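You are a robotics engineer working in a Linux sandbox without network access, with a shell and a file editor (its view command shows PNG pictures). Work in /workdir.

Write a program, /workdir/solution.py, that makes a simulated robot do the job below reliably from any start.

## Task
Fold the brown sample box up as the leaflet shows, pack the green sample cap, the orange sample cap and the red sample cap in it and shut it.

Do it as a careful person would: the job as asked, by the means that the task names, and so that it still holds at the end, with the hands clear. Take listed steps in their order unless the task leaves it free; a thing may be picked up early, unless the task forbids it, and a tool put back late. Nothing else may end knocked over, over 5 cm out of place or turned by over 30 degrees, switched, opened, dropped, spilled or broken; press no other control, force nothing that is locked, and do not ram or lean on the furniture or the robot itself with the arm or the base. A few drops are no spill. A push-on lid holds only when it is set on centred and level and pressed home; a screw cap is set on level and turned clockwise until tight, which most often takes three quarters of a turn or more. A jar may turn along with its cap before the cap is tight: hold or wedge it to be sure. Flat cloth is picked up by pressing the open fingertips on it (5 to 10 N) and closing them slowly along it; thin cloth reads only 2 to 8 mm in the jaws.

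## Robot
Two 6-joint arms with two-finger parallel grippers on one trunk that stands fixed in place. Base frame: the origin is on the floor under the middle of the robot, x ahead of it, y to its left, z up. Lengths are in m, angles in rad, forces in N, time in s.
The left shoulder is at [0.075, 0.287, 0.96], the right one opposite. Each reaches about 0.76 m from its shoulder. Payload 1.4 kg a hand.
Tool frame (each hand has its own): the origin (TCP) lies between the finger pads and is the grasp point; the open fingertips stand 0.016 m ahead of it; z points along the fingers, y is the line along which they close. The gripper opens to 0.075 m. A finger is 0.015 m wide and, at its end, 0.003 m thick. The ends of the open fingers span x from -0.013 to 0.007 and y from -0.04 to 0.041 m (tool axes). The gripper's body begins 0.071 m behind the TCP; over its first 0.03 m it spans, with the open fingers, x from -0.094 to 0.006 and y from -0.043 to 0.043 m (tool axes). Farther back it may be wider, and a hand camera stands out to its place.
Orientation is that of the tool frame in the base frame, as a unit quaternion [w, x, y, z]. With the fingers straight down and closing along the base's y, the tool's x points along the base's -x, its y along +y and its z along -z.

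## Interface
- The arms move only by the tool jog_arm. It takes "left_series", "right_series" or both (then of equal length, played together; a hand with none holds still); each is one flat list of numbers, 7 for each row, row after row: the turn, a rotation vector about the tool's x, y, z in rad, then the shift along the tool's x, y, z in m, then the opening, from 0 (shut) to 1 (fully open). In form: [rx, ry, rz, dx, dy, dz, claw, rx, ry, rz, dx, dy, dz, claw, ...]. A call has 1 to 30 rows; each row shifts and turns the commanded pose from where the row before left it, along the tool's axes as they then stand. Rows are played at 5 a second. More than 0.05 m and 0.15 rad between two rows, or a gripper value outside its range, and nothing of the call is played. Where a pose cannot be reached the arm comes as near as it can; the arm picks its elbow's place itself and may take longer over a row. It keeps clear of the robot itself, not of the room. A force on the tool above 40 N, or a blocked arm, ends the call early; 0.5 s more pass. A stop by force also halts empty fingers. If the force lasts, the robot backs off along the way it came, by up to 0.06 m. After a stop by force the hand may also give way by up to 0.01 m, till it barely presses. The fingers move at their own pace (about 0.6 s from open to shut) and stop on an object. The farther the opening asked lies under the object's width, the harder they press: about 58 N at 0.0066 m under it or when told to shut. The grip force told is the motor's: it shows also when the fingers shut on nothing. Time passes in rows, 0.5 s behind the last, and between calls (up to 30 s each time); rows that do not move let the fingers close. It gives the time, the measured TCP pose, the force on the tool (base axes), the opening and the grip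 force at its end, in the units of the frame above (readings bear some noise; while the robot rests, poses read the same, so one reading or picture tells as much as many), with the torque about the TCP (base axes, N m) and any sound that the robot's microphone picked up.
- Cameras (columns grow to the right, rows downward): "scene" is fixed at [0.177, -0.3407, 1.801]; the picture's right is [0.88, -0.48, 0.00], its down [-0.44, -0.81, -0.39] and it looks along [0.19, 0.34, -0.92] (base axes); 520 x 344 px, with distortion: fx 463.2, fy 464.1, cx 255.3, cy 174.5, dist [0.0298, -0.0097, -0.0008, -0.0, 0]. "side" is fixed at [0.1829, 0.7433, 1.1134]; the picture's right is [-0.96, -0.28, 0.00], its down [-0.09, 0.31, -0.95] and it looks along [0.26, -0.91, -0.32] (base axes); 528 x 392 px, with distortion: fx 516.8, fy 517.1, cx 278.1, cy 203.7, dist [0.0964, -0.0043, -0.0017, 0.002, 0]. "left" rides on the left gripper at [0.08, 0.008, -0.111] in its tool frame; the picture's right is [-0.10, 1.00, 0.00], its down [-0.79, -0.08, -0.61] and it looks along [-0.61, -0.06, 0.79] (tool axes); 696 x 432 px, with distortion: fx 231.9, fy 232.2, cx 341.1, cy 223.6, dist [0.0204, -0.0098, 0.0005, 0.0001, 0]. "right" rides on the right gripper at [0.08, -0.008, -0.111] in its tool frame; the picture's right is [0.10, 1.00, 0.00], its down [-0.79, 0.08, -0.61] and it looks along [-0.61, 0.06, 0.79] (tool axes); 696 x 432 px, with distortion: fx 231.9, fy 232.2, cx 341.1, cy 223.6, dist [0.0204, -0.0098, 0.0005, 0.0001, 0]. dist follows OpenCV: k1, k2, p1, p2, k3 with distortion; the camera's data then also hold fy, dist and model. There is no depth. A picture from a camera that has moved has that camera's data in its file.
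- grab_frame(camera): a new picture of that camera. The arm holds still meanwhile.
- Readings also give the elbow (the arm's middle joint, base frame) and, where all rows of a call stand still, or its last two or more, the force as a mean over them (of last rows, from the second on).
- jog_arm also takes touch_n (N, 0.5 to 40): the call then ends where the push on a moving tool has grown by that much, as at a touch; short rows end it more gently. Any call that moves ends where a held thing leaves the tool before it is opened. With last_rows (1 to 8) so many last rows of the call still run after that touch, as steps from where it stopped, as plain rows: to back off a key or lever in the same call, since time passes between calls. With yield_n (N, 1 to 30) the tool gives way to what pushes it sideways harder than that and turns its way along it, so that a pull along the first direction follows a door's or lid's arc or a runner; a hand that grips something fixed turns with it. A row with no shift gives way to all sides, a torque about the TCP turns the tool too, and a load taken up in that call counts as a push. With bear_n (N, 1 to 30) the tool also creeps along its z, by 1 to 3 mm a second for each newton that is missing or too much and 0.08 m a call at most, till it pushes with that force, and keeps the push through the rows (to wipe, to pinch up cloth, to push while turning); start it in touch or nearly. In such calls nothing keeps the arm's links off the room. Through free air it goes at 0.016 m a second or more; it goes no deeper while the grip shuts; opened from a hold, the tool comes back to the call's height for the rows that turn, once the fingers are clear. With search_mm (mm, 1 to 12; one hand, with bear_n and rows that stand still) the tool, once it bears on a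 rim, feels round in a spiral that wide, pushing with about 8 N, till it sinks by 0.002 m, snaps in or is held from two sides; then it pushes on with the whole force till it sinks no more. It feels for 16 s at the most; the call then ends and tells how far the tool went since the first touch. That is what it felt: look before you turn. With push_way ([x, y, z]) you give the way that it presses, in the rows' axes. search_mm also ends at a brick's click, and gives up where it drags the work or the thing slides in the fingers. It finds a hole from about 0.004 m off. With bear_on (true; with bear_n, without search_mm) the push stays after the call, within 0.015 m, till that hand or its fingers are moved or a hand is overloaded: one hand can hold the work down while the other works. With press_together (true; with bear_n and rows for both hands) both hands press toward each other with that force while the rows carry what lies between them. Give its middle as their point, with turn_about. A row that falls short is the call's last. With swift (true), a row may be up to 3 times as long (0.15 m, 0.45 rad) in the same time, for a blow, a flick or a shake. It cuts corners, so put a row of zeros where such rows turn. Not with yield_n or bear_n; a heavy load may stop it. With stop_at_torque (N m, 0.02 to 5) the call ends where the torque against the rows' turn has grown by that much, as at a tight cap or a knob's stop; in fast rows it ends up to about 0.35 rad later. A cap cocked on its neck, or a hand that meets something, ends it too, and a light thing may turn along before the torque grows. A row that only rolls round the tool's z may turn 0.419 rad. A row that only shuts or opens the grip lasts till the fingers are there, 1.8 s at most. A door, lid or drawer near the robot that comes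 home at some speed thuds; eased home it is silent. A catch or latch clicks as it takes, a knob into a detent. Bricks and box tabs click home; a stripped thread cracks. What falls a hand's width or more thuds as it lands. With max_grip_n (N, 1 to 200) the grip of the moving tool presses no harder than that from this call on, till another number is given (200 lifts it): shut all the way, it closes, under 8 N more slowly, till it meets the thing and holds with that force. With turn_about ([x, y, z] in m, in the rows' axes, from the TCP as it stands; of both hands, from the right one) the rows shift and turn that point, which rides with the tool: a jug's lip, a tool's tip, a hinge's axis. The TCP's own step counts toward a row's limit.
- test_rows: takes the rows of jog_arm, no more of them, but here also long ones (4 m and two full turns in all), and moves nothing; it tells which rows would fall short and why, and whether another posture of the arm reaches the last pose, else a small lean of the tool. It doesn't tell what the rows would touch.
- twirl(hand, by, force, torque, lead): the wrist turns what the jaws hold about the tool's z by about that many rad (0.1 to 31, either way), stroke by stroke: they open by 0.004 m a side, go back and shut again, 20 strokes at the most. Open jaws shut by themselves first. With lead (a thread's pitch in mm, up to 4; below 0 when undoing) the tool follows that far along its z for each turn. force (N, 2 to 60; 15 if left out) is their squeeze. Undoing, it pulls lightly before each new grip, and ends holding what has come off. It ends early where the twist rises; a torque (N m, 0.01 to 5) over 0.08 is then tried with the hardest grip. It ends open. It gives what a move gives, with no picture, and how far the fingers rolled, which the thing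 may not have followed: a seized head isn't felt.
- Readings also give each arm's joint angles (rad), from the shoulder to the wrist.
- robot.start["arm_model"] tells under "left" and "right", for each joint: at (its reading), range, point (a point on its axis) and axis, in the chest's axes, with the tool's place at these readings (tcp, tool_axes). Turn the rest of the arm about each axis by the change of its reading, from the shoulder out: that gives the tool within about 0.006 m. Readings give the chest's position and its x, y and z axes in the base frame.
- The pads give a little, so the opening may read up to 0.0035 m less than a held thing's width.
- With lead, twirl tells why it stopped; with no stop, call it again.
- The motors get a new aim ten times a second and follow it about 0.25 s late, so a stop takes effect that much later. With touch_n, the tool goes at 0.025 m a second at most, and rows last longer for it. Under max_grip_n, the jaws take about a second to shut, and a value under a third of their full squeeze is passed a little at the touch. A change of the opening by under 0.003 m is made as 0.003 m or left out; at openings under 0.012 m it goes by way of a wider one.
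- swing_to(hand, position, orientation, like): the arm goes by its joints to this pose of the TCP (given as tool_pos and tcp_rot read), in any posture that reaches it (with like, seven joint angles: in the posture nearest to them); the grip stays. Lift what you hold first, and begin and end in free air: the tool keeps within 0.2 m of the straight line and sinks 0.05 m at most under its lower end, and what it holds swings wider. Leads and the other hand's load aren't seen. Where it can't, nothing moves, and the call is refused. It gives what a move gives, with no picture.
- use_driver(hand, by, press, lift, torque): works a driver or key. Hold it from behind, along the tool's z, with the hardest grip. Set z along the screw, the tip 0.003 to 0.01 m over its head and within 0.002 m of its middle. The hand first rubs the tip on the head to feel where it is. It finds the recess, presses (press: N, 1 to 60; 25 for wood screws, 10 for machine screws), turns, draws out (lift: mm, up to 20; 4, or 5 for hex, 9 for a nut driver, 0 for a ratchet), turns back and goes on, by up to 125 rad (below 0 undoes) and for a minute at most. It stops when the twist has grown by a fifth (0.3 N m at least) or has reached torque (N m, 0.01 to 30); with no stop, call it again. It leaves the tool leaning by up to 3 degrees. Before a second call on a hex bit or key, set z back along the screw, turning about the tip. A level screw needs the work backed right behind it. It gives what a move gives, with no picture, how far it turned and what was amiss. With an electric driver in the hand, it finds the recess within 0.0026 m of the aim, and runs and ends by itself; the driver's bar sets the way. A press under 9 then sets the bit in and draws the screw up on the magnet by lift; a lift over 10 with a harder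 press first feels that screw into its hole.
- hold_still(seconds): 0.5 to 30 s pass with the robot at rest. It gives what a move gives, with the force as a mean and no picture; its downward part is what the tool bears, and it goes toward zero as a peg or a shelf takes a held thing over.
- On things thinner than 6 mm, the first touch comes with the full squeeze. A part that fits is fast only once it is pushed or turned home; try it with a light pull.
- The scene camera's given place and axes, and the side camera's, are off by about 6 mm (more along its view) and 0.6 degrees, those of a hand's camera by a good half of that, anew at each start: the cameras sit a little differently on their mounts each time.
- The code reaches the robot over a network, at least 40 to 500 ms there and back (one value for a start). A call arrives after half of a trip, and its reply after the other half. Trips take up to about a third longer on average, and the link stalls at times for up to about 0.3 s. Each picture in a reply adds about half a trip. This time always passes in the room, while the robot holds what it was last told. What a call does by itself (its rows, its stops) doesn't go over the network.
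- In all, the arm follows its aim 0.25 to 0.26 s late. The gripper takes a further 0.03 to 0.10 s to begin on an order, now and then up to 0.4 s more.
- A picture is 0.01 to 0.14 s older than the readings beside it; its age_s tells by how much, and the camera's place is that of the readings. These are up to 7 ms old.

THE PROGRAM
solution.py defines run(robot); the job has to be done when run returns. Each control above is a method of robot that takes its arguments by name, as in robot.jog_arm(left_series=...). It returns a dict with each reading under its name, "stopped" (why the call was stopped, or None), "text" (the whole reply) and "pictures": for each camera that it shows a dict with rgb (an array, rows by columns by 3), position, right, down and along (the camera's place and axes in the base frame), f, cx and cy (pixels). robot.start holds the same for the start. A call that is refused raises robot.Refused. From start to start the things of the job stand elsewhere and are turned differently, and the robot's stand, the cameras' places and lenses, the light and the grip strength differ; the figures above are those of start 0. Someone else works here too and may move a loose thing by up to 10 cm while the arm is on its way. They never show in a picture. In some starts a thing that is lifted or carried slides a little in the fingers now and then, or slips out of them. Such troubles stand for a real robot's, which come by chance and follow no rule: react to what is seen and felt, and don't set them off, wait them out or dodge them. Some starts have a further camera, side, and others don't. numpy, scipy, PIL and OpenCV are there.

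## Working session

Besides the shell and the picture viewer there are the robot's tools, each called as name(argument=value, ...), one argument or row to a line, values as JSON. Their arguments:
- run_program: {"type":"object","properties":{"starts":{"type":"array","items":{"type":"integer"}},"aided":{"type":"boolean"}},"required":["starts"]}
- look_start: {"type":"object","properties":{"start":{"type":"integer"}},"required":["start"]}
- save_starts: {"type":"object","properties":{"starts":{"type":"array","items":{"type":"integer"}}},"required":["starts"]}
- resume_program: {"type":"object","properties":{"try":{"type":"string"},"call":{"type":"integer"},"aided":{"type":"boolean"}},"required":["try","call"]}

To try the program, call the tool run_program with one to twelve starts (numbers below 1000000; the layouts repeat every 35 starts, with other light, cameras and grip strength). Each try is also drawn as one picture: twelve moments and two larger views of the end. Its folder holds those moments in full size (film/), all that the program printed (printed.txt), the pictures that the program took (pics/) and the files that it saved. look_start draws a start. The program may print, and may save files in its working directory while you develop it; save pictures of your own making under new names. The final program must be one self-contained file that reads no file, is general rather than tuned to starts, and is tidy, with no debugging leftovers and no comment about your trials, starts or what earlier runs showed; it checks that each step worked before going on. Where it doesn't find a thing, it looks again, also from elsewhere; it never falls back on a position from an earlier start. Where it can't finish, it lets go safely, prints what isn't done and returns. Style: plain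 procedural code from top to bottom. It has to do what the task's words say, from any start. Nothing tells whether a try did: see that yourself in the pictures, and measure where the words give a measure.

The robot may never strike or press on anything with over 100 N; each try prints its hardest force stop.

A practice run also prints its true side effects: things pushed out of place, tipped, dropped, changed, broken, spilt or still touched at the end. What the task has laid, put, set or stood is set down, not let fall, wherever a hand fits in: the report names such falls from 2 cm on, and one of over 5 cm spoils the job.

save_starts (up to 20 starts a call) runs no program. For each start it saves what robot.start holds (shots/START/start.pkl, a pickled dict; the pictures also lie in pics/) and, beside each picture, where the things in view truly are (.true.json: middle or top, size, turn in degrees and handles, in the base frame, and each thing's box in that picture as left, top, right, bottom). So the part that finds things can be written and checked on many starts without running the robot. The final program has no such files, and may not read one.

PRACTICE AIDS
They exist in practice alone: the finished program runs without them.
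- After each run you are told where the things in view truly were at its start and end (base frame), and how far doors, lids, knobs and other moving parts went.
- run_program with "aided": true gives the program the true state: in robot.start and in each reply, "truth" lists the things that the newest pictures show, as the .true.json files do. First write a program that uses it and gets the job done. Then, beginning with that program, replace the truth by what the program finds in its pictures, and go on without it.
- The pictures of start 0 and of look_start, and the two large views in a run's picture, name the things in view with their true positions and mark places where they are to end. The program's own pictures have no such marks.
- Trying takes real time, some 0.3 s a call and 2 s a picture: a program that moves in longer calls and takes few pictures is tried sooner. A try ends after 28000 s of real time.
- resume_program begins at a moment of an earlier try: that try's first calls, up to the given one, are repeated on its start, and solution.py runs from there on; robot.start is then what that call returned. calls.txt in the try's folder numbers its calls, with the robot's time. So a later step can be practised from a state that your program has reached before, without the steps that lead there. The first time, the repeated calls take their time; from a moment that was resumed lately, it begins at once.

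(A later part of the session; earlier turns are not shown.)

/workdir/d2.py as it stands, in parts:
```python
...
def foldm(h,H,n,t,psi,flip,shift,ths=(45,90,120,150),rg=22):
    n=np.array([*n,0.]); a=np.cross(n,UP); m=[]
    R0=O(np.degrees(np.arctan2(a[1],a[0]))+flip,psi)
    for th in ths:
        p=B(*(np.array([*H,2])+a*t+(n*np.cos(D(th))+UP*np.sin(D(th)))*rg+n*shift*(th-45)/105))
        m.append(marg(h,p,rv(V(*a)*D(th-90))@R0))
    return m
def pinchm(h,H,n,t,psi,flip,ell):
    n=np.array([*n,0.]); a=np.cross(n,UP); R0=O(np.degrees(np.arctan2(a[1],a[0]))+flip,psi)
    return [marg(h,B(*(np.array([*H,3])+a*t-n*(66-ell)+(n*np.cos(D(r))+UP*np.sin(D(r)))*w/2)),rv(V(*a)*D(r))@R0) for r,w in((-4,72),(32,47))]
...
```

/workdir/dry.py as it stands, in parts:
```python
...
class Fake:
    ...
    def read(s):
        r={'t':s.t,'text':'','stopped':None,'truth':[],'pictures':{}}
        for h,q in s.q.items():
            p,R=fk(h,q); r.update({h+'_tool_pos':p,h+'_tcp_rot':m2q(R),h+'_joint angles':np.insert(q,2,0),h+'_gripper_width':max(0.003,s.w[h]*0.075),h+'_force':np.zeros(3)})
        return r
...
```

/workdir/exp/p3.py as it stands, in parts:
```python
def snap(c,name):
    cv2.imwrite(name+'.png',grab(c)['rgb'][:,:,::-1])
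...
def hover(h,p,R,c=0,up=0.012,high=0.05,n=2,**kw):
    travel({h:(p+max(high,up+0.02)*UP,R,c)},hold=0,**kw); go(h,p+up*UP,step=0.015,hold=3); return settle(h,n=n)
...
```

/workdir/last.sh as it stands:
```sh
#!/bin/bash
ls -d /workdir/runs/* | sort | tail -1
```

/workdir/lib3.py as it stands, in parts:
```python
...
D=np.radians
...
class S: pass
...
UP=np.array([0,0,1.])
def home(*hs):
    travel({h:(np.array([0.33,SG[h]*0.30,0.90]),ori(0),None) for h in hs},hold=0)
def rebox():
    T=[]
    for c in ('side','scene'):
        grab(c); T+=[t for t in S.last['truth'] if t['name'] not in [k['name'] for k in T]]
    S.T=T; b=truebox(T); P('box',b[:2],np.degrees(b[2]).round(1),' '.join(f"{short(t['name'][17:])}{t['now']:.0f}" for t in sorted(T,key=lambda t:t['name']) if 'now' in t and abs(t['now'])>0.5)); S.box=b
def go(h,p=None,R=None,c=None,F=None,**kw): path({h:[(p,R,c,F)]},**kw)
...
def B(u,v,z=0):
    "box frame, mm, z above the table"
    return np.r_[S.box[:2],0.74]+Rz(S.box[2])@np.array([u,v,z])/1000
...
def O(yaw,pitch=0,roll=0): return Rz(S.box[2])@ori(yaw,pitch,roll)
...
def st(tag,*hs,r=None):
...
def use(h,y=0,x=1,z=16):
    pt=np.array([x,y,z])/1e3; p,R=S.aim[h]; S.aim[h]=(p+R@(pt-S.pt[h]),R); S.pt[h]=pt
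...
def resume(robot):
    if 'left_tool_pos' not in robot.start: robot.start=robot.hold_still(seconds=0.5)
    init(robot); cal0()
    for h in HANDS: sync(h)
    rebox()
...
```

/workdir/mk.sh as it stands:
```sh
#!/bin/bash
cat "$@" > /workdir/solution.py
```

```bash
cd /workdir; cat $(./last.sh)/out.txt
```

```text
box [0.3808 0.003 ] 96.3 FW51 LBE84 LFE90 LS85 RBE85 RFE90 RS88 WT20
start      t470 r[-117.9    1.9   57.7] e[-0.3  1.9 -2.2] r[0.2 0.3 0. ] w45 g0 F[ 1. -1.  1.] FW51 LBE84 LFE90 LS85 RBE85 RFE90 RS88 WT20 box[0. 0.] 0.0
upright    t473 r[-53.4   8.   71. ] e[ 1.7  8.  -3.5] r[0.6 0.9 0.9] w45 g0 F[-2. -3. -2.] FW89 IW2 LBE84 LFE90 LS85 RBE85 RFE90 RS88 WT26 box[0. 0.] 0.0
level      t475 r[-34.5   8.   42.3] e[-1.6  8.  -3.2] r[-0.3  1.8  0.3] w39 g1 F[-4. -2.  5.] FW91 IW11 LBE84 LFE99 LS88 RBE85 RFE97 RS88 WT82 box[0. 0.] 0.0
down       t478 r[-34.7   5.7   2.8] e[ 1.   5.7 -4.2] r[-0.   1.2 -0.1] w30 g2 F[-1.  0.  8.] FW90 IW50 LBE84 LFE92 LS91 RBE85 RFE92 RS91 WT98 box[0. 0.] 0.0
in         t480 r[-39.5   3.6   3.2] e[  1.2   3.6 -10.8] r[ 0.   1.1 -0.4] w27 g13 F[ 0.  1. -6.] FW90 IW55 LBE84 LFE91 LS91 RBE85 RFE91 RS91 WT98 box[0. 0.] 0.0
in         t482 r[-52.7   3.3   6. ] e[ 4.   3.3 -8. ] r[ 1.1  1.2 -0.1] w18 g23 F[ 4.  3. -4.] BW1 FW88 IW88 LBE84 LFE90 LS90 RBE85 RFE90 RS90 WT79 box[0. 0.] 0.0 z1 tilt1
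squeezed   t484 r[-56.5   3.6   5.2] e[ 0.2  3.6 -8.8] r[0.5 1.  0. ] w9 g27 F[ 3.  2. -6.] FW90 IW109 LBE84 LFE90 LS89 RBE85 RFE90 RS89 WT71 box[0. 0.] 0.0
relaxed    t485 r[-56.9   4.3   4.7] e[-0.2  4.3 -9.3] r[ 0.4  1.1 -0. ] w9 g13 F[ 2.  2. -6.] FW90 IW109 LBE84 LFE90 LS89 RBE85 RFE90 RS89 WT71 box[0. 0.] 0.0
pull       t487 r[-56.5   5.2   4.3] e[ 0.2  5.2 -9.7] r[0.4 1.2 0.2] w9 g13 F[ 4.  3. -0.] FW90 IW109 LBE84 LFE90 LS89 RBE85 RFE90 RS89 WT71 box[0. 0.] 0.0
pull       t489 r[-57.5   4.7   4.3] e[-0.8  4.7 -9.7] r[0.3 1.  0. ] w9 g14 F[3. 3. 4.] FW90 IW109 LBE84 LFE90 LS89 RBE85 RFE90 RS89 WT71 box[0. 0.] 0.0
pull       t490 r[-57.1   5.5   3.4] e[ -0.4   5.5 -10.6] r[0.4 0.9 0.2] w9 g13 F[3. 3. 7.] FW90 IW109 LBE84 LFE90 LS89 RBE85 RFE90 RS89 WT71 box[0. 0.] 0.0
pull       t492 r[-58.1   4.9   3.4] e[ -1.4   4.9 -10.6] r[0.3 0.8 0. ] w9 g14 F[ 1.  2. 11.] FW90 IW108 LBE84 LFE90 LS89 RBE85 RFE90 RS89 WT72 box[0. 0.] 0.0
pull       t494 r[-58.    6.4   2.2] e[ -1.3   6.4 -11.8] r[0.3 0.9 0.1] w9 g14 F[ 0.  1. 14.] FW90 IW104 LBE84 LFE90 LS89 RBE85 RFE90 RS89 WT77 box[0. 0.] 0.0
free       t499 r[-53.2   6.8  64.7] e[ 3.5 -3.6  1.8] r[ 1.1 -0.6  0.2] w35 g0 F[-0. -1. -1.] FW89 IW102 LBE84 LFE90 LS89 RBE85 RFE90 RS89 WT77 box[-0. -0.] -0.1
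box [0.381 0.003] 96.1 FW89 IW102 LBE84 LFE90 RBE85 WT77
```

```bash
cd /workdir
tail -3 runs/038_start0/calls.txt; cat > exp/e29.py <<'EOF'
def run(robot):
    resume(robot); h='right'
    use(h,0,5); R=O(-90,12); Q=lambda z,u=-62: B(u,0,z)
    hover(h,Q(46),R,c=0,max_grip_n=200); st('over',h)
    go(h,Q(46),step=0.005,hold=2); st('touch',h)
    for F in (4,8,12,16,20,24):
        go(h,F=-F*UP,fstep=3,step=0.005,hold=2); st('press',h)
    snap(h,'pressed')
    go(h,F=0,hold=0); go(h,Q(70)); st('free',h)
    home('right'); rebox()
EOF
./mk.sh lib3.py exp/p3.py exp/e29.py
```

```text
228 506.7 s jog_arm
229 507.1 s grab_frame
230 507.7 s grab_frame
```

resume_program(
  try="038_start0",
  call=228,
  aided=true,
)

```text
start 0: the program ran to its end; ended at 537 s after 21 calls; force stops 0; side effects: none; picture: runs/039_start0/film.png
truly, at the start (base frame, m): brown sample box middle [0.378, 0.014, 0.741], turned -88.0 degrees; sample cap middle [0.31, 0.229, 0.753], turned -104.0 degrees; brown sample box inside top [0.38, 0.014, 0.743], turned -88.0 degrees; sample cap middle [0.351, -0.22, 0.753], turned 77.0 degrees; sample cap middle [0.515, -0.219, 0.753], turned 14.0 degrees; brown sample box left front ear middle [0.285, 0.133, 0.741], turned to 0.0 degrees (shut 90.0, open 0.0); brown sample box wall top middle [0.267, 0.01, 0.741], turned to -0.0 degrees (shut 90.0, open 0.0); brown sample box inner wall middle [0.244, 0.009, 0.741], turned to 0.0 degrees (shut 90.0, open 0.0); brown sample box front wall middle [0.291, 0.011, 0.741], turned to -0.0 degrees (shut 90.0, open 0.0); brown sample box left side middle [0.374, 0.136, 0.741], turned to 0.0 degrees (shut 90.0, open 0.0); brown sample box right front ear middle [0.294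, -0.111, 0.741], turned to 0.0 degrees (shut 90.0, open 0.0); brown sample box left back ear middle [0.46, 0.139, 0.741], turned to 0.0 degrees (shut 90.0, open 0.0); brown sample box back wall middle [0.465, 0.017, 0.741], turned to -0.0 degrees (shut 90.0, open 0.0); brown sample box right side middle [0.383, -0.108, 0.741], turned to 0.0 degrees (shut 90.0, open 0.0); brown sample box right back ear middle [0.469, -0.104, 0.741], turned to 0.0 degrees (shut 90.0, open 0.0); brown sample box left lid wing middle [0.546, 0.133, 0.741], turned to 0.0 degrees (shut 90.0, open 0.0)
truly, at the end (base frame, m): brown sample box middle [0.381, 0.003, 0.742], turned 6.0 degrees; sample cap middle [0.248, 0.419, 0.753], turned -133.0 degrees; brown sample box inside top [0.381, 0.004, 0.743], turned 6.0 degrees; sample cap middle [0.459, -0.331, 0.753], turned 77.0 degrees; sample cap middle [0.515, -0.219, 0.753], turned 14.0 degrees; brown sample box lid flap middle [0.354, 0.248, 0.742], turned to -0.0 degrees (shut 90.0, open 0.0); brown sample box lid middle [0.362, 0.171, 0.742], turned to -0.1 degrees (shut 90.0, open 0.0); brown sample box left lid wing middle [0.25, 0.161, 0.742], turned to 0.2 degrees (shut 90.0, open 0.0); brown sample box right lid wing middle [0.473, 0.186, 0.742], turned to 0.3 degrees (shut 90.0, open 0.0); brown sample box back wall middle [0.371, 0.089, 0.742], turned to 0.0 degrees (shut 90.0, open 0.0); brown sample box left front ear middle [0.312, -0.069, 0.762], turned to 89.5 degrees (shut 90.0, open 0.0); brown sample box wall top middle [0.388, -0.061, 0.782], turned to 91.1 degrees (shut 90.0, open 0.0); brown sample box left back ear middle [0.296, 0.059, 0.762], turned to 83.6 degrees (shut 90.0, open 0.0); brown sample box front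 wall middle [0.388, -0.064, 0.762], turned to 89.3 degrees (shut 90.0, open 0.0); brown sample box inner wall middle [0.388, -0.057, 0.762], turned to 87.9 degrees (shut 90.0, open 0.0); brown sample box right back ear middle [0.452, 0.076, 0.762], turned to 85.3 degrees (shut 90.0, open 0.0)
truly, parts that move: brown sample box left front ear turns from 90 (shut) to 0 (open) degrees: 0 at the start, 0 to 98.6 on the way, 89.5 at the end; brown sample box wall top turns from 90 (shut) to 0 (open) degrees: -0 at the start, -0 to 97.9 on the way, 91.1 at the end; brown sample box inner wall turns from 90 (shut) to 0 (open) degrees: 0 at the start, 0 to 109.4 on the way, 87.9 at the end; brown sample box front wall turns from 90 (shut) to 0 (open) degrees: -0 at the start, -0 to 90.9 on the way, 89.3 at the end; brown sample box left side turns from 90 (shut) to 0 (open) degrees: 0 at the start, 0 to 91.1 on the way, 89.1 at the end; brown sample box right front ear turns from 90 (shut) to 0 (open) degrees: 0 at the start, 0 to 96.7 on the way, 89.5 at the end; brown sample box left back ear turns from 90 (shut) to 0 (open) degrees: 0 at the start, 0 to 83.7 on the way, 83.6 at the end; brown sample box back wall turns from 90 (shut) to 0 (open) degrees: -0 at the start, -0 to 0.7 on the way, 0 at the end
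```

```bash
cd /workdir; cat $(./last.sh)/out.txt
```

```text
box [0.381 0.003] 96.1 FW89 IW102 LBE84 LFE90 RBE85 WT77
over       t518 r[-62.8   1.5  56.6] e[-0.8  1.5 -1.4] r[-0.2  0.4 -0. ] w0 g44 F[-0.  0. -1.] FW89 IW102 LBE84 LFE90 LS89 RBE85 RFE90 RS89 WT77 box[-0.  0.] 0.3
touch      t520 r[-60.6  -3.1  48.4] e[ 1.4 -3.1  2.4] r[ 0.3 -0.5 -0.1] w0 g44 F[0. 1. 2.] FW89 IW102 LBE84 LFE90 LS89 RBE85 RFE90 RS89 WT77 box[-0.  0.] 0.3
press      t521 r[-61.9  -1.5  44.6] e[ 0.1 -1.5 -1.4] r[-0.1 -0.1 -0.1] w0 g44 F[0. 1. 5.] FW89 IW100 LBE84 LFE90 LS89 RBE85 RFE90 RS89 WT79 box[-0.  0.] 0.3
  !! 523.1 ['heard: click, click']
press      t523 r[-61.3  -0.9  44.1] e[ 0.7 -0.9 -1.9] r[-0.1 -0.1  0. ] w0 g43 F[0. 1. 9.] FW89 IW98 LBE84 LFE90 LS89 RBE85 RFE90 RS89 WT81 box[-0.  0.] 0.3
press      t525 r[-61.7  -0.2  43.7] e[ 0.3 -0.2 -2.3] r[-0.1 -0.   0. ] w0 g44 F[-0.  1. 13.] FW89 IW98 LBE84 LFE90 LS89 RBE85 RFE90 RS89 WT81 box[-0.  0.] 0.3
press      t526 r[-61.9   0.1  42.5] e[ 0.1  0.1 -3.5] r[-0.2  0.   0. ] w0 g44 F[-1.  0. 17.] FW89 IW93 LBE84 LFE90 LS89 RBE85 RFE90 RS89 WT86 box[-0.  0.] 0.3
press      t528 r[-61.8   0.   42.2] e[ 0.2  0.  -3.8] r[-0.1 -0.   0. ] w0 g44 F[-1.  1. 20.] FW89 IW90 LBE84 LFE90 LS89 RBE85 RFE90 RS89 WT89 box[-0.  0.] 0.3
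press      t530 r[-62.6   0.7  41.3] e[-0.6  0.7 -4.7] r[-0.3 -0.   0. ] w0 g44 F[-1.  0. 25.] FW89 IW88 LBE84 LFE90 LS89 RBE85 RFE90 RS89 WT91 box[-0.  0.] 0.3
free       t534 r[-60.2  -4.8  70.3] e[ 1.8 -4.8  0.3] r[ 0.6 -0.7 -0.2] w0 g44 F[-1.  0. -2.] FW89 IW88 LBE84 LFE90 LS89 RBE85 RFE90 RS89 WT91 box[-0.  0.] 0.3
box [0.381  0.0027] 96.0 FW89 IW88 LBE84 LFE90 RBE85 WT91
```

```bash
cd /workdir
cat fit0.py | head -70; cat design.py; cat d2.py; cat dry.py
```

```text
from vis import *
from scipy.spatial.transform import Rotation as Rot
from scipy.optimize import least_squares
from scipy.ndimage import map_coordinates, gaussian_filter1d
HALF=[(-154.5,0),(-154.5,38.5),(-157.5,40.5),(-157.5,72.5),(-154.5,74.5),(-154.5,97),(-114.5,97),None,(-116,104.5),(-116,131),(-100,141),(-63.2,141),(-63.2,142.5),(63.2,142.5),(63.2,141),(92,141),(110,130.5),(110,104.5),None,(117,107.5),(127,118.5),(137,124.5),(149,129.5),(210.5,129.5),(222,97),(230.5,97),(230.5,91),(262.7,80),(262.7,0)]
def samples(step=4):
    P=[];N=[]
    for a,b in zip(HALF[:-1],HALF[1:]):
        if a is None or b is None: continue
        a=np.array(a,float);b=np.array(b,float);L=np.linalg.norm(b-a)
        if L<6: continue
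        t=(b-a)/L;n=np.array([-t[1],t[0]])
        for s in np.linspace(2,L-2,max(2,int(L/step))):
            for m in (1,-1):
                P.append((a+t*s)*[1,m]);N.append(n*[1,m])
    return np.array(P)/1000,np.array(N)
def toworld(P,c,yaw,z):
    return np.stack([c[0]+P[...,0]*np.cos(yaw)-P[...,1]*np.sin(yaw),c[1]+P[...,0]*np.sin(yaw)+P[...,1]*np.cos(yaw),0*P[...,0]+z],-1)
def feat(pic):
    I=cv2.GaussianBlur(pic['rgb'].astype(np.float32),(0,0),0.7)
    return I
def fitcam(pic,c,yaw,pose=None,rs=(16,10,6,4,3,3)):
    P,N=samples(); I=feat(pic); p0,R0=pose or campose(pic)
    W=toworld(P,c,yaw,0.743); W2=toworld(P+N*0.001,c,yaw,0.743); T=toworld(P+N[:,::-1]*[1,-1]*0.001,c,yaw,0.743)
    F=(I[...,0]-I[...,1])/(I.mean(2)+40)
    L=I.mean(2)
    x=np.zeros(6)
    def pz(x): return p0+x[:3],Rot.from_rotvec(x[3:]).as_matrix()@R0
    for r in rs:
        a=project(pic,W,pz(x)); t=project(pic,T,pz(x))-a; n=t[:,::-1]*[1,-1]; n/=np.linalg.norm(n,axis=1,keepdims=True)+1e-9
        n*=np.sign(((project(pic,W2,pz(x))-a)*n).sum(1))[:,None]
        s=np.arange(-r-3,r+3.01,0.5); Q=a[:,None]+n[:,None]*s[None,:,None]
        f=map_coordinates(F,[Q[...,1],Q[...,0]],order=1,cval=np.nan); l=map_coordinates(L,[Q[...,1],Q[...,0]],order=1,cval=np.nan)
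        g=-gaussian_filter1d(f,2,axis=1,order=1)[:,6:-6]; ok=np.isfinite(g).all(1); g=np.nan_to_num(g); k=g.argmax(1)
        ok&=(g.max(1)>0.006)&(k>0)&(k<g.shape[1]-1)&(np.nan_to_num(l[:,0])>80)&(np.nan_to_num(l[:,-1])>80)
        tgt=a+n*s[6:-6][k][:,None]
        res=lambda x: np.r_[((project(pic,W[ok],pz(x))-tgt[ok])*n[ok]).sum(1),x[:3]/0.02,x[3:]/0.1]
        sol=least_squares(res,x,loss='soft_l1',f_scale=max(0.5,r/6),x_scale=0.01); x=sol.x
    return pz(x),np.median(np.abs(sol.fun)),ok.sum()
if __name__=='__main__':
    import glob
    c=(0.378,0.014);yaw=np.radians(2.1)
    O=[];M=[]
    for f in sorted(glob.glob('runs/004_start0/pics/*.png')):
        pic=loadpic(f); pose,e,n=fitcam(pic,c,yaw); p0,R0=campose(pic)
        print(f[-13:],n,round(e,2),np.round((pose[0]-p0)*1e3,1),np.round(np.degrees(Rot.from_matrix(pose[1]@R0.T).as_rotvec()),2))
        if any(k in f for k in('037','040','042','045','047','000_left')):
            o=ortho(pic,c,yaw,pose=pose,res=0.0005)
            for m in(1,-1):
              for a,b in zip(HALF[:-1],HALF[1:]):
                if a and b and m==1: cv2.line(o,(int((a[0]+180)*2*16),int((170-m*a[1])*2*16)),(int((b[0]+180)*2*16),int((170-m*b[1])*2*16)),(255,0,0),1,shift=4)
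            O.append(o)
    Image.fromarray(np.vstack([np.hstack(O[:2]),np.hstack(O[2:4]),np.hstack(O[4:6])])).save('v/m.png')
"orientation search. best([(hand,points,(lu,lv) wished,weight),...])"
import sys
exec(open('lib2.py').read().replace("open('out.txt','w')","sys.stdout"))
SP=np.array([(x,y,-90) for x in(-75,-44,-13) for y in(-24,24)]+[(88,0,-111),(40,0,-115),(-44,0,-120),(-44,0,-166),(-20,0,-45),(-80,0,-86)])/1e3
RA=np.array([22]*6+[32,12,54,67,25,23,45])/1e3; RB=np.array([22]*6+[28,12,40,45,44,51,45])/1e3; RT=np.array([22]*6+[28,12,35,40])/1e3
def balls(h,tip,R):
    p=tip-R@TIP; q=ik(h,p,R)
    if q is None: return None,-0.1-np.hypot(p[0]-0.06,p[1]-0.3*SG[h])
    s=SG[h]; A=Rz(-s*q[0]); j4=np.array([0.06,0.3*s,0.96])+A@([0.02,0,0]+Ry(q[1])@[0,0,0.264]+Ry(q[1]+q[2]-np.pi/2)@[0.245,0,0.06])
    return np.vstack([p+SP@R.T,j4]),np.degrees(min(np.min(q-LO),np.min(HI-q),q[2]-D(35)))*0.002
POSES=[(0.37,0,58),(0.39,0,53)]
def clear(spec,x,floor):
    m={'joint':1,'body':1,'table':1,'arms':1}
    for b in POSES:
        S.box=np.array([b[0],b[1],D(b[2])]); K=[]
        for (h,pts,_,_),o in zip(spec,np.reshape(x,(-1,3))):
            k=[]
            for p in pts:
                C,j=balls(h,B(*p),L(*o)); m['joint']=min(m['joint'],j)
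                if C is None: continue
                m['body']=min(m['body'],(np.linalg.norm(np.maximum(np.c_[C[:,0]-0.154,np.abs(C[:,1])-0.373,C[:,2]-0.842],0),axis=1)-RB).min())
                m['table']=min(m['table'],(C[:10,2]-0.74-floor-RT).min()+0.02); k.append(C)
            K.append(k)
        Kl,Kr=[np.array(sum([k for k,s in zip(K,spec) if s[0]==h],[])).reshape(-1,3) for h in HANDS]
        if len(Kl) and len(Kr): m['arms']=min(m['arms'],(np.linalg.norm(Kl[:,None]-Kr,axis=2)-np.tile(RA,len(Kl)//len(RA))[:,None]-np.tile(RA,len(Kr)//len(RA))).min())
    return m
def best(tag,spec,floor=0.0,yaws=None,n=3):
    from scipy.optimize import minimize
    def f(x):
        m=clear(spec,x,floor); o=np.reshape(x,(-1,3))
        return sum((max(0,(0.05 if k=='arms' else 0.035)-v)*100)**2 for k,v in m.items())+sum(np.sum(np.array(w[:2])*(Rz(-D(w[2] if len(w)>2 else 0))[:2,:2]@(oo[1:]-l)/10)**2) for (_,_,l,w),oo in zip(spec,o))*0.3
    rng=np.random.default_rng(0); res=[]
    X=[np.concatenate([[rng.choice(yaws[i]) if yaws and yaws[i] else rng.uniform(-180,180),*(np.array(s[2])+rng.normal(0,10,2))] for i,s in enumerate(spec)]) for _ in range(60)]; X.sort(key=f)
    free=np.array([not(yaws and yaws[i//3] and i%3==0) for i in range(3*len(spec))])
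    for x in X[:n]:
        def g(y): z=x.copy(); z[free]=y; return f(z)
        r=minimize(g,x[free],method='Nelder-Mead',options={'maxfev':150*len(spec)+50,'initial_simplex':np.vstack([x[free],x[free]+12*np.eye(free.sum())])}); z=x.copy(); z[free]=r.x; res.append((r.fun,z))
    res.sort(key=lambda r:r[0])
    for v,x in res[:2]: print(tag,f'{v:.1f}',[(s[0][0],*np.round(o).astype(int).tolist()) for s,o in zip(spec,np.reshape(x,(-1,3)))],{k:round(v*1e3) for k,v in clear(spec,x,floor).items()})
exec(open('design.py').read())
import itertools
def marg(h,tip,R):
    C,j=balls(h,tip,R)
    if C is None: return j
    b=(np.linalg.norm(np.maximum(np.c_[C[:,0]-0.154,np.abs(C[:,1])-0.373,C[:,2]-0.842],0),axis=1)-RB).min()
    return min(j,b,(C[:10,2]-0.74-RT).min()+0.02)
def foldm(h,H,n,t,psi,flip,shift,ths=(45,90,120,150),rg=22):
    n=np.array([*n,0.]); a=np.cross(n,UP); m=[]
    R0=O(np.degrees(np.arctan2(a[1],a[0]))+flip,psi)
    for th in ths:
        p=B(*(np.array([*H,2])+a*t+(n*np.cos(D(th))+UP*np.sin(D(th)))*rg+n*shift*(th-45)/105))
        m.append(marg(h,p,rv(V(*a)*D(th-90))@R0))
    return m
def pinchm(h,H,n,t,psi,flip,ell):
    n=np.array([*n,0.]); a=np.cross(n,UP); R0=O(np.degrees(np.arctan2(a[1],a[0]))+flip,psi)
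    return [marg(h,B(*(np.array([*H,3])+a*t-n*(66-ell)+(n*np.cos(D(r))+UP*np.sin(D(r)))*w/2)),rv(V(*a)*D(r))@R0) for r,w in((-4,72),(32,47))]
def show(tag,H,n,ts,ell,shifts=(0,40,80)):
    for h in HANDS:
        r=[(min(pinchm(h,H,n,t,psi,f,ell))-abs(psi)*3e-4,t,psi,f) for t in ts for psi in(-20,-10,0,10,20,30) for f in(0,180)]; b=max(r)
        o=f'{tag} {h[0]} pinch {b[1:]} {np.round(np.array(pinchm(h,H,n,*b[1:],ell))*1e3)}'
        for s in shifts:
            r=[(min(foldm(h,H,n,t,psi,f,s))-abs(psi)*1e-4,t,psi,f,s) for t in ts for psi in(-20,-10,0,10,20,30) for f in(0,180)]; b2=max(r)
            o+=f' | {b2[1:]} {np.round(np.array(foldm(h,H,n,*b2[1:]))*1e3)}'
        if max(b[0],b2[0])>-0.01: print(o)
if __name__=='__main__':
  for b in ((0.378,0.014,2),(0.33,0,0)):
    S.box=np.array([b[0],b[1],D(b[2])]); print(b)
    show('LS',(0,101.5),(0,1),(-40,-20,0,20,40),41)
    show('LW',(170,97),(0,1),(-15,0,20),32)
  for b in ((0.38,-0.03,90),(0.38,0,70),(0.38,0,110)):
    S.box=np.array([b[0],b[1],D(b[2])]); print(b)
    show('IW',(-112,0),(-1,0),(-25,0,25),42)
    show('FL',(230.5,0),(1,0),(-40,-20,0,20,40),32)
"dry run of solution.py with an ideal robot: reach and clearances.  dry.py x y yawdeg"
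import sys,numpy as np
src=open('solution.py').read().replace("OUT=open('out.txt','w')","OUT=open('/dev/null','w')").replace("pickle.dump(LOG,open('log.pkl','wb'))","pass")
G={'__name__':'dry'}; exec(src,G)
fk,ik,rv,m2q,q2m,Rz,Ry,S=[G[k] for k in 'fk ik rv m2q q2m Rz Ry S'.split()]
def spheres(h,q,w):
    p,R=fk(h,q); L=[(x,y,-90,22) for x in(-75,-44,-13) for y in(-24,24)]+[(88,0,-111,32),(40,0,-115,12),(-44,0,-130,35),(-44,0,-166,40)]
    L+=[(x,s*(w/2+t),z,r) for s in(1,-1) for x,t,z,r in((-2,0,4,8),(-10,0,-18,14),(-22,-4,-48,22))]
    C=[p+R@np.array(l[:3])/1e3 for l in L]; r=[l[3]/1e3 for l in L]
    s=G['SG'][h]; A=Rz(-s*q[0]); e=np.array([0.06,0.3*s,0.96])+A@[0.02,0,0]+A@Ry(q[1])@[0,0,0.264]; j4=e+A@Ry(q[1]+q[2]-np.pi/2)@[0.245,0,0.06]
    for t in np.linspace(0,1,6): C.append(j4+(e-j4)*t); r.append(0.04)
    return np.array(C),np.array(r)
def pts(h,q):
    p,R=fk(h,q); s=G['SG'][h]; A=Rz(-s*q[0]); e=np.array([0.06,0.3*s,0.96])+A@[0.02,0,0]+A@Ry(q[1])@[0,0,0.264]; j4=e+A@Ry(q[1]+q[2]-np.pi/2)@[0.245,0,0.06]
    return np.array([p+R@np.array(l)/1e3 for l in ((-20,0,-45),(-80,0,-86),(-10,0,-86),(80,0,-111),(-44,0,-120),(-44,0,-166))]+[j4])
RB=np.array([44,51,35,28,40,45,45])/1e3; RA=np.array([25,23,22,0,54,67,45])/1e3
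def body(k): return (np.linalg.norm(np.maximum(np.c_[k[:,0]-0.154,np.abs(k[:,1])-0.373,k[:,2]-0.842],0),axis=1)-RB).min()
class Fake:
    def __init__(s):
        s.q={h:ik(h,np.array([0.33,G['SG'][h]*0.3,0.92]),G['RD']) for h in G['HANDS']}; s.c={h:fk(h,q) for h,q in s.q.items()}; s.w={h:0 for h in s.q}; s.t=0; s.start=s.read(); s.reset()
    def reset(s): s.m={'arms':1,'plate':1,'table':1,'joint':9}
    def read(s):
        r={'t':s.t,'text':'','stopped':None,'truth':[],'pictures':{}}
        for h,q in s.q.items():
            p,R=fk(h,q); r.update({h+'_tool_pos':p,h+'_tcp_rot':m2q(R),h+'_joint angles':np.insert(q,2,0),h+'_gripper_width':max(0.003,s.w[h]*0.075),h+'_force':np.zeros(3)})
        return r
    def jog_arm(s,**kw):
        rows={h:np.reshape(kw[h+'_series'],(-1,7)) for h in s.q if h+'_series' in kw}
        for i in range(len(next(iter(rows.values())))):
            s.t+=0.2
            for h,r in rows.items():
                p,R=s.c[h]; s.c[h]=(p+R@r[i,3:6],R@rv(r[i,:3])); s.w[h]=r[i,6]; qc=ik(h,*s.c[h])
                if qc is None: print('   unreachable row'); continue
                s.q[h]=np.clip(s.q[h],qc-G['BAND'],qc+G['BAND']); s.m['joint']=min(s.m['joint'],G['margin'](h,*s.c[h]))
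            (A,a),(B,b)=[spheres(h,s.q[h]+S.dq[h],s.w[h]*75) for h in s.q]
            K=[pts(h,s.q[h]) for h in s.q]
            s.m['arms']=min(s.m['arms'],(np.linalg.norm(A[:,None]-B,axis=2)-a[:,None]-b).min(),(np.linalg.norm(K[0][:,None]-K[1],axis=2)-RA[:,None]-RA).min())
            for C,r,k in ((A,a,K[0]),(B,b,K[1])):
                s.m['plate']=min(s.m['plate'],body(k),(np.hypot(C[:,0]-0.05,C[:,1])-0.03-r).min()); s.m['table']=min(s.m['table'],(C[:10,2]-0.74-r[:10]).min())
        s.t+=1.2; return s.read()
    def swing_to(s,hand,position,orientation): s.c[hand]=(np.array(position),q2m(orientation)); s.q[hand]=ik(hand,*s.c[hand]); return s.read()
    def hold_still(s,seconds): s.t+=seconds; return s.read()
F=Fake()
def st(tag,*hs,**k):
    m=F.m; print(f"{tag:10s} t{F.t:.0f} arms {m['arms']*1e3:.0f} plate {m['plate']*1e3:.0f} table {m['table']*1e3:.0f} joint {np.degrees(m['joint']):.0f}"+('  <<<' if min(m['arms'],m['plate'],m['table'])<0.01 or m['joint']<0.07 else '')) if '-v' in sys.argv or min(m['arms']-0.012,m['plate'],m['table'])<0.015 or m['joint']<0.1 else 0; F.reset()
a=[float(x) for x in sys.argv[1:4]]
G.update(st=st,grab=lambda c:None,snap=lambda *a:None,rebox=lambda:None,truebox=lambda t:np.array([a[0],a[1],np.radians(a[2])]),DRY=True)
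_r=G['init']
def init(r): _r(r); S.box=np.array([a[0],a[1],np.radians(a[2])])
G['init']=init
try: G['run'](F); st('end'); print('dry ok',round(F.t))
except RuntimeError as e:
    import traceback; print([f'{f.name}:{f.lineno}' for f in traceback.extract_tb(e.__traceback__)][1:-2],e)
```

```bash
cd /workdir; cat > t.py <<'EOF'
import numpy as np
from matplotlib.path import Path
d=lambda a: np.array([np.cos(np.radians(a)),np.sin(np.radians(a))])
W=Path([(6.5,-5),(6.5,0),(9.5,10.5),(19.5,21.5),(29.5,27.5),(41.5,32.5),(103,32.5),(114.5,0),(114.5,-5)])
for bw in range(45,95,5):
    H=np.array([66.6,1.5])+41*d(bw)
    Amax=180
    for A in np.arange(120,185,0.5):
        if any(W.contains_point(((e-H)@d(A),(e-H)@d(A+90))) for e in (np.array([61.7,41]),np.array([64.7,41]))): Amax=A;break
    o=f'BW{bw} wing hits ear at A={Amax}'
    for phi in (50,60,70,80,90,100):
        for A in np.arange(120,200,0.25):
            t=H+123*d(A)+32.2*d(A+phi)
            if t[1]<=44: break
        o+=f' | phi{phi}: A{A:.0f} gap{t[0]+58.4-1.5:.0f}'
    print(o)
EOF
python3 t.py
```

```text
Traceback (most recent call last):
  File "/workdir/t.py", line 2, in <module>
    from matplotlib.path import Path
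ModuleNotFoundError: No module named 'matplotlib'
```

```bash
cd /workdir; sed -i 's/from matplotlib.path import Path/import cv2/; s/W=Path(\(.*\))$/W=np.array(\1,np.float32)/; s/W.contains_point(((e-H)@d(A),(e-H)@d(A+90)))/cv2.pointPolygonTest(W,(float((e-H)@d(A)),float((e-H)@d(A+90))),False)>0/' t.py; python3 t.py
```

```text
BW45 wing hits ear at A=120.0 | phi50: A165 gap7 | phi60: A163 gap11 | phi70: A162 gap16 | phi80: A160 gap21 | phi90: A159 gap26 | phi100: A159 gap32
BW50 wing hits ear at A=120.0 | phi50: A166 gap4 | phi60: A164 gap8 | phi70: A163 gap13 | phi80: A162 gap18 | phi90: A160 gap23 | phi100: A160 gap29
BW55 wing hits ear at A=120.0 | phi50: A167 gap1 | phi60: A165 gap5 | phi70: A164 gap10 | phi80: A162 gap15 | phi90: A162 gap20 | phi100: A161 gap26
BW60 wing hits ear at A=122.5 | phi50: A168 gap-2 | phi60: A166 gap2 | phi70: A164 gap7 | phi80: A163 gap12 | phi90: A162 gap17 | phi100: A162 gap23
BW65 wing hits ear at A=125.5 | phi50: A168 gap-5 | phi60: A167 gap-1 | phi70: A165 gap4 | phi80: A164 gap8 | phi90: A163 gap14 | phi100: A162 gap19
BW70 wing hits ear at A=129.0 | phi50: A169 gap-8 | phi60: A167 gap-4 | phi70: A166 gap0 | phi80: A164 gap5 | phi90: A164 gap10 | phi100: A163 gap16
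BW75 wing hits ear at A=133.0 | phi50: A169 gap-12 | phi60: A168 gap-8 | phi70: A166 gap-3 | phi80: A165 gap2 | phi90: A164 gap7 | phi100: A164 gap13
BW80 wing hits ear at A=141.5 | phi50: A170 gap-15 | phi60: A168 gap-11 | phi70: A166 gap-7 | phi80: A165 gap-2 | phi90: A164 gap3 | phi100: A164 gap9
BW85 wing hits ear at A=162.0 | phi50: A170 gap-19 | phi60: A168 gap-15 | phi70: A167 gap-10 | phi80: A166 gap-5 | phi90: A165 gap-0 | phi100: A164 gap5
BW90 wing hits ear at A=180 | phi50: A170 gap-22 | phi60: A168 gap-18 | phi70: A167 gap-14 | phi80: A166 gap-9 | phi90: A165 gap-4 | phi100: A164 gap2
```

```bash
cd /workdir
cat > t.py <<'EOF'
exec(open('d2.py').read().split("if __name__")[0])
for b in ((0.38,0,0),(0.35,0,0),(0.33,0,0),(0.35,0.05,0),(0.35,0.08,0),(0.33,0.05,0),(0.35,0.05,-10),(0.35,0.05,-20),(0.35,0.08,-15)):
    S.box=np.array([b[0],b[1],D(b[2])]); print(b)
    h='left'
    print('  pinch',[(t,psi,np.round(np.array(pinchm(h,(170,97),(0,1),t,psi,0,32))*1e3).astype(int).tolist()) for t in(-15,0) for psi in(0,5,10,15)])
    print('  fold ',[(psi,s,np.round(np.array(foldm(h,(170,97),(0,1),0,psi,0,s,ths=(28,90,152)))*1e3).astype(int).tolist()) for psi in(10,20,30) for s in (0,40,80)])
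EOF
python3 t.py; grep -n "crease\|carry" exp/e2[0-5].py | head -30
```

```text
(0.38, 0, 0)
  pinch [(-15, 0, [-616, -627]), (-15, 5, [-12, -625]), (-15, 10, [30, -624]), (-15, 15, [56, -623]), (0, 0, [-630, -640]), (0, 5, [-629, -639]), (0, 10, [7, -638]), (0, 15, [40, -636])]
  fold  [(10, 0, [39, -22, -642]), (10, 40, [39, -1, -626]), (10, 80, [39, 11, -612]), (20, 0, [38, 53, -640]), (20, 40, [38, 60, -623]), (20, 80, [38, 66, -609]), (30, 0, [36, 82, -637]), (30, 40, [36, 82, -621]), (30, 80, [36, 82, -607])]
(0.35, 0, 0)
  pinch [(-15, 0, [7, -600]), (-15, 5, [39, -599]), (-15, 10, [63, -597]), (-15, 15, [82, -596]), (0, 0, [-603, -613]), (0, 5, [19, -612]), (0, 10, [48, -611]), (0, 15, [70, -609])]
  fold  [(10, 0, [39, 35, -616]), (10, 40, [39, 44, -598]), (10, 80, [39, 51, -584]), (20, 0, [38, 79, -613]), (20, 40, [38, 85, -596]), (20, 80, [38, 91, -581]), (30, 0, [36, 82, -610]), (30, 40, [36, 82, -593]), (30, 80, [36, 82, 19])]
(0.33, 0, 0)
  pinch [(-15, 0, [37, -582]), (-15, 5, [60, -581]), (-15, 10, [80, -580]), (-15, 15, [92, -578]), (0, 0, [16, -595]), (0, 5, [45, -594]), (0, 10, [67, -593]), (0, 15, [86, -592])]
  fold  [(10, 0, [39, 57, -598]), (10, 40, [39, 64, -580]), (10, 80, [39, 70, -565]), (20, 0, [38, 94, -595]), (20, 40, [38, 100, -577]), (20, 80, [38, 105, -562]), (30, 0, [36, 82, -593]), (30, 40, [36, 82, -574]), (30, 80, [36, 82, 36])]
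(0.35, 0.05, 0)
  pinch [(-15, 0, [32, -579]), (-15, 5, [58, -578]), (-15, 10, [78, -577]), (-15, 15, [92, 15]), (0, 0, [8, -593]), (0, 5, [41, -592]), (0, 10, [65, -591]), (0, 15, [85, -14])]
  fold  [(10, 0, [39, 56, -595]), (10, 40, [39, 62, -581]), (10, 80, [39, 66, -570]), (20, 0, [38, 95, -592]), (20, 40, [38, 99, -578]), (20, 80, [38, 103, -9]), (30, 0, [36, 82, -589]), (30, 40, [36, 82, 31]), (30, 80, [36, 82, 36])]
(0.35, 0.08, 0)
  pinch [(-15, 0, [41, -569]), (-15, 5, [65, -568]), (-15, 10, [85, 9]), (-15, 15, [92, 41]), (0, 0, [21, -583]), (0, 5, [50, -582]), (0, 10, [72, -37]), (0, 15, [91, 23])]
  fold  [(10, 0, [39, 65, -584]), (10, 40, [39, 69, -573]), (10, 80, [39, 72, -564]), (20, 0, [38, 102, -581]), (20, 40, [38, 106, -570]), (20, 80, [38, 106, 32]), (30, 0, [36, 82, 16]), (30, 40, [36, 82, 36]), (30, 80, [36, 82, 36])]
(0.33, 0.05, 0)
  pinch [(-15, 0, [55, -561]), (-15, 5, [76, -559]), (-15, 10, [94, 8]), (-15, 15, [92, 39]), (0, 0, [39, -575]), (0, 5, [63, -573]), (0, 10, [83, -36]), (0, 15, [92, 22])]
  fold  [(10, 0, [39, 75, -576]), (10, 40, [39, 79, -562]), (10, 80, [39, 83, -551]), (20, 0, [38, 106, -574]), (20, 40, [38, 106, -559]), (20, 80, [38, 106, 21]), (30, 0, [36, 82, -18]), (30, 40, [36, 82, 36]), (30, 80, [36, 82, 36])]
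(0.35, 0.05, -10)
  pinch [(-15, 0, [-38, -600]), (-15, 5, [25, -599]), (-15, 10, [53, -597]), (-15, 15, [75, 9]), (0, 0, [-609, -615]), (0, 5, [-4, -613]), (0, 10, [36, -612]), (0, 15, [61, -610])]
  fold  [(10, 0, [21, 27, -615]), (10, 40, [25, 31, -606]), (10, 80, [29, 35, -600]), (20, 0, [38, 76, -612]), (20, 40, [38, 79, -603]), (20, 80, [38, 82, 10]), (30, 0, [36, 82, 6]), (30, 40, [36, 82, 36]), (30, 80, [36, 82, 36])]
(0.35, 0.05, -20)
  pinch [(-15, 0, [-615, -618]), (-15, 5, [-614, -616]), (-15, 10, [24, -615]), (-15, 15, [53, 9]), (0, 0, [-630, -633]), (0, 5, [-629, -631]), (0, 10, [-6, -630]), (0, 15, [35, -628])]
  fold  [(10, 0, [-626, -18, -631]), (10, 40, [-626, -14, -627]), (10, 80, [-627, -13, -626]), (20, 0, [25, 57, -628]), (20, 40, [30, 58, -25]), (20, 80, [34, 59, 28]), (30, 0, [36, 82, 36]), (30, 40, [36, 82, 36]), (30, 80, [36, 82, 36])]
(0.35, 0.08, -15)
  pinch [(-15, 0, [-594, -597]), (-15, 5, [21, -596]), (-15, 10, [51, 1]), (-15, 15, [74, 38]), (0, 0, [-609, -612]), (0, 5, [-11, -611]), (0, 10, [32, -609]), (0, 15, [59, 18])]
  fold  [(10, 0, [-605, 27, -611]), (10, 40, [-605, 29, -606]), (10, 80, [-606, 29, -605]), (20, 0, [38, 77, -608]), (20, 40, [38, 78, 18]), (20, 80, [38, 79, 38]), (30, 0, [36, 82, 36]), (30, 40, [36, 82, 36]), (30, 80, [36, 82, 36])]
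exp/e21.py:3:    crease('left','left side',(0,101.5),(0,1),41,0,20,10,35,22,70)
exp/e21.py:4:    crease('right','right side',(0,-101.5),(0,-1),41,0,20,10,35,22,70)
exp/e21.py:5:    crease('left','left lid wing',(170,97),(0,1),32,0,-12,30,-10,30,85)
exp/e24.py:3:    carry('right',(0,-102,22),0,(0.38,0.0,99),psi=12); home('right'); rebox()
exp/e24.py:5:    crease('right','inner wall,wall top',(-111,0),(-1,0),43.5,-90,10,3,15,20,45,lift=25)
exp/e24.py:6:    crease('left','lid flap',(230.5,0),(1,0),32,-90,0,0,-10,15,60)
```

```bash
cd /workdir; cat vis.py; cat exp/p1.py; cat exp/e22.py exp/e23.py exp/e24.py exp/e25.py
```

```text
import numpy as np, cv2, json
from PIL import Image
def loadpic(f):
    f=f.replace('.png','')
    d=json.load(open(f+'.json')); d={k:(np.array(v) if isinstance(v,list) else v) for k,v in d.items()}
    d['rgb']=np.array(Image.open(f+'.png').convert('RGB')); return d
def campose(pic):
    R=np.array([pic['right'],pic['down'],pic['along']]).T
    U,_,Vt=np.linalg.svd(R); return np.array(pic['position'],float),U@Vt
def project(pic,P,pose=None):
    p,R=pose or campose(pic)
    X=(np.asarray(P)-p)@R; z=np.maximum(X[...,2],1e-3); x=X[...,0]/z; y=X[...,1]/z
    k1,k2,p1,p2,k3=pic['dist']; r2=np.minimum(x*x+y*y,4); g=1+k1*r2+k2*r2*r2+k3*r2**3
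    return np.stack([pic['f']*(x*g+2*p1*x*y+p2*(r2+2*x*x))+pic['cx'],pic['fy']*(y*g+p1*(r2+2*y*y)+2*p2*x*y)+pic['cy']],-1)
def ortho(pic,c,yaw,z=0.743,res=0.0005,ur=(-0.18,0.29),vr=(-0.17,0.17),pose=None):
    u,v=np.meshgrid(np.arange(*ur,res),np.arange(vr[1],vr[0],-res))
    P=np.stack([c[0]+u*np.cos(yaw)-v*np.sin(yaw),c[1]+u*np.sin(yaw)+v*np.cos(yaw),0*u+z],-1)
    m=project(pic,P,pose).astype(np.float32)
    return cv2.remap(pic['rgb'],m[...,0],m[...,1],cv2.INTER_CUBIC)
def movecap(h,a,b,yaw0,yaw1,p0=0,p1=0):
    use(h); a=np.r_[a,0.749]; b=np.r_[b,0.750]
    travel({h:(a+0.06*UP,ori(yaw0,p0),1)})
    go(h,a,step=0.015,hold=2)
    go(h,c=0,hold=3,max_grip_n=12); st('grip',h)
    path({h:[(a+0.02*UP,),(b+0.02*UP,ori(yaw1,p1)),(b,)]},hold=2)
    go(h,c=1,hold=2,max_grip_n=200); go(h,b+0.06*UP)
def drag(goal,N=9):
    c0=S.box.copy(); d=goal[2]-c0[2]; mid0=B(40,0,3); S.box=np.array(goal); mid1=B(40,0,3); S.box=c0
    for h in HANDS: use(h)
    n=int(np.ceil(abs(d)/D(60))); d/=n*0.88
    def tip(h,t): return mid0+(mid1-mid0)*t+Rz(d*(t-0.5))@np.array([-0.02,SG[h]*0.115,0])
    def F(h,t): v=tip(h,t+0.01)-tip(h,t); return -N*UP+0.4*N*v/np.linalg.norm(v)
    R={h:ori(-SG[h]*20,10,-SG[h]*10) for h in HANDS}
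    travel({h:(tip(h,0)+0.04*UP,R[h],0) for h in HANDS})
    path({h:[(tip(h,0),),(None,None,None,-N*UP)] for h in HANDS},step=0.012,hold=2); st('down',*HANDS)
    path({h:[(tip(h,t),None,None,F(h,t)) for t in np.linspace(0.1,1,10)] for h in HANDS},step=0.015,hold=1); st('dragged',*HANDS)
    path({h:[(true(h)[0],None,None,0),(true(h)[0]+0.05*UP,)] for h in HANDS})
def pinch(h,s,u,vin,vout,roll,grip=10,press=16,astep=0.14):
    w=vout-vin-1.5
    R=lambda r: O(0,0,s*r)
    use(h,-s*(w/2+1.5))
    travel({h:(B(u,s*vin,40),R(-4.5),w/75)},max_grip_n=200)
    path({h:[(B(u,s*vin,3),),(None,None,None,-press*UP)]},hold=2,step=0.012); st('press',h)
    go(h,c=0,hold=1,max_grip_n=grip); st('pinch',h)
    w=S.r[h+'_gripper_width']*1e3
    use(h,-s*(w/2+1.5)); p=S.aim[h][0]
    go(h,p,R(roll),astep=astep,hold=0); st('rolled',h)
    go(h,c=1,hold=1,max_grip_n=200)
    path({h:[(p+0.02*UP,None,None,0),(p+0.05*UP,R(0))]},fstep=10,hold=0); st('up',h)
def hold(h,u,v,R,N=14):
    use(h); travel({h:(B(u,v,70),R,0)},hold=0,max_grip_n=200)
    path({h:[(B(u,v,3),),(None,None,None,-N*UP)]},hold=1,step=0.015); st('hold',h)
def unhold(h):
    path({h:[(None,None,None,0),(S.aim[h][0]+0.075*UP,)]},fstep=10,hold=0)
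def pushside(h,s,u,R,th0,top=134,wait=10):
    use(h)
    def arc(a,f=2.5,r=32):
        c,n=np.cos(D(a)),np.sin(D(a)); k=4*np.clip((55-a)/20,0,1)*(f>0); off=np.interp(a,[60,110],[6,4.5])
        return (B(u,s*(101.5+r*c+off*n),max(1,1.5+r*n-off*c)),R,None,V(0,s*(-f*n-k*c),f*c-k*n))
    travel({h:(B(u,s*155,40),R,0)},hold=0)
    path({h:[(B(u,s*152,1),),(B(u,s*140,1),)]},step=0.012,hold=1); st('under',h)
    path({h:[arc(a) for a in np.linspace(th0,top,12)]},hold=1); st('over',h)
    S.r=S.robot.hold_still(seconds=wait); st('held',h)
    path({h:[arc(a,0) for a in np.linspace(top,62,5)]+[(B(u,s*140,45),),(B(u,s*140,70),)]},hold=0); st('free',h)
def pushear(h,s,e,R,side=78,top=134,wait=8,z=20):
    "e=-1 front, +1 back"
    use(h); ax=np.array([0,s*np.cos(D(side)),np.sin(D(side))]); d0=np.array([e,0,0.]); n0=np.array([0,-s*np.sin(D(side)),np.cos(D(side))])
    def arc(a,r=34,off=6.5):
        d=d0*np.cos(D(a))+n0*np.sin(D(a)); n=-d0*np.sin(D(a))+n0*np.cos(D(a))
        p=np.array([e*63.2,s*101.5,1.5])+ax*z+r*d-off*n
        return (B(*p),R)
    p0=arc(-20)[0]
    travel({h:(p0+0.05*UP,R,0)},hold=0)
    path({h:[arc(a) for a in np.linspace(-20,top,12)]},hold=2,step=0.015); st('over',h)
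    S.r=S.robot.hold_still(seconds=wait); st('held',h)
    path({h:[arc(a) for a in np.linspace(top,60,5)]+[(arc(60)[0]+0.05*UP,)]},hold=0); st('free',h)
def sides():
    for h,s,u,n in (('left',1,20,'left side'),('right',-1,-35,'right side')):
        for i in range(2):
            pinch(h,s,u,82,148,22+4*i); rebox()
        o='right' if s>0 else 'left'
        home(h)
        hold(o,*((-10,-10,O(-10,15,20)) if s>0 else (10,20,O(-70,15,0))))
        pushside(h,s,u,O(0,0,-25) if s>0 else O(0,12,18),12)
        for e in (-1,1):
            pass
        home(h); unhold(o); home(o); rebox()
def run(robot):
    if 'left_tool_pos' not in robot.start: robot.start=robot.hold_still(seconds=0.5)
    init(robot); cal0(); rebox(); h='left'
    for w in (30,26,22,18,14,10,6,0):
        S.r=robot.jog_arm(left_series=[0,0,0,0,0,0,w/75]*2,max_grip_n=40); st(f'w{w}',h); P([ (t['name'][17:],np.round(inB(np.array(t['centre'])),1),t.get('tilt')) for t in S.r['truth'] if t['name'] in('brown sample box','brown sample box left side')])
        cv2.imwrite(f'w{w}.png',S.r['pictures']['left']['rgb'][:,:,::-1]) if 'left' in S.r['pictures'] else snap('left',f'w{w}')
def run(robot):
    resume(robot)
    for h,o,s in (('left','right',1),('right','left',-1)):
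        hold(o,-5,-s*60,L(0,5,s*27),N=8); ear(h,s,-1,24,psi=-9); ear(h,s,1,0,top=143,psi=10); home(h); unhold(o); home(o); rebox()
def run(robot):
    resume(robot)
    carry('right',(0,-102,22),0,(0.38,0.0,99),psi=12); home('right'); rebox()
    if 'DRY' in globals(): S.box=np.array([0.38,0.0,D(99)])
    crease('right','inner wall,wall top',(-111,0),(-1,0),43.5,-90,10,3,15,20,45,lift=25)
    crease('left','lid flap',(230.5,0),(1,0),32,-90,0,0,-10,15,60)
def run(robot):
    resume(robot)
    hold('left',25,-25,L(-110,-38,-8),N=16)
    frontup('right',12,18); rollover('right',5,12); home('right'); unhold('left'); home('left'); rebox()
```

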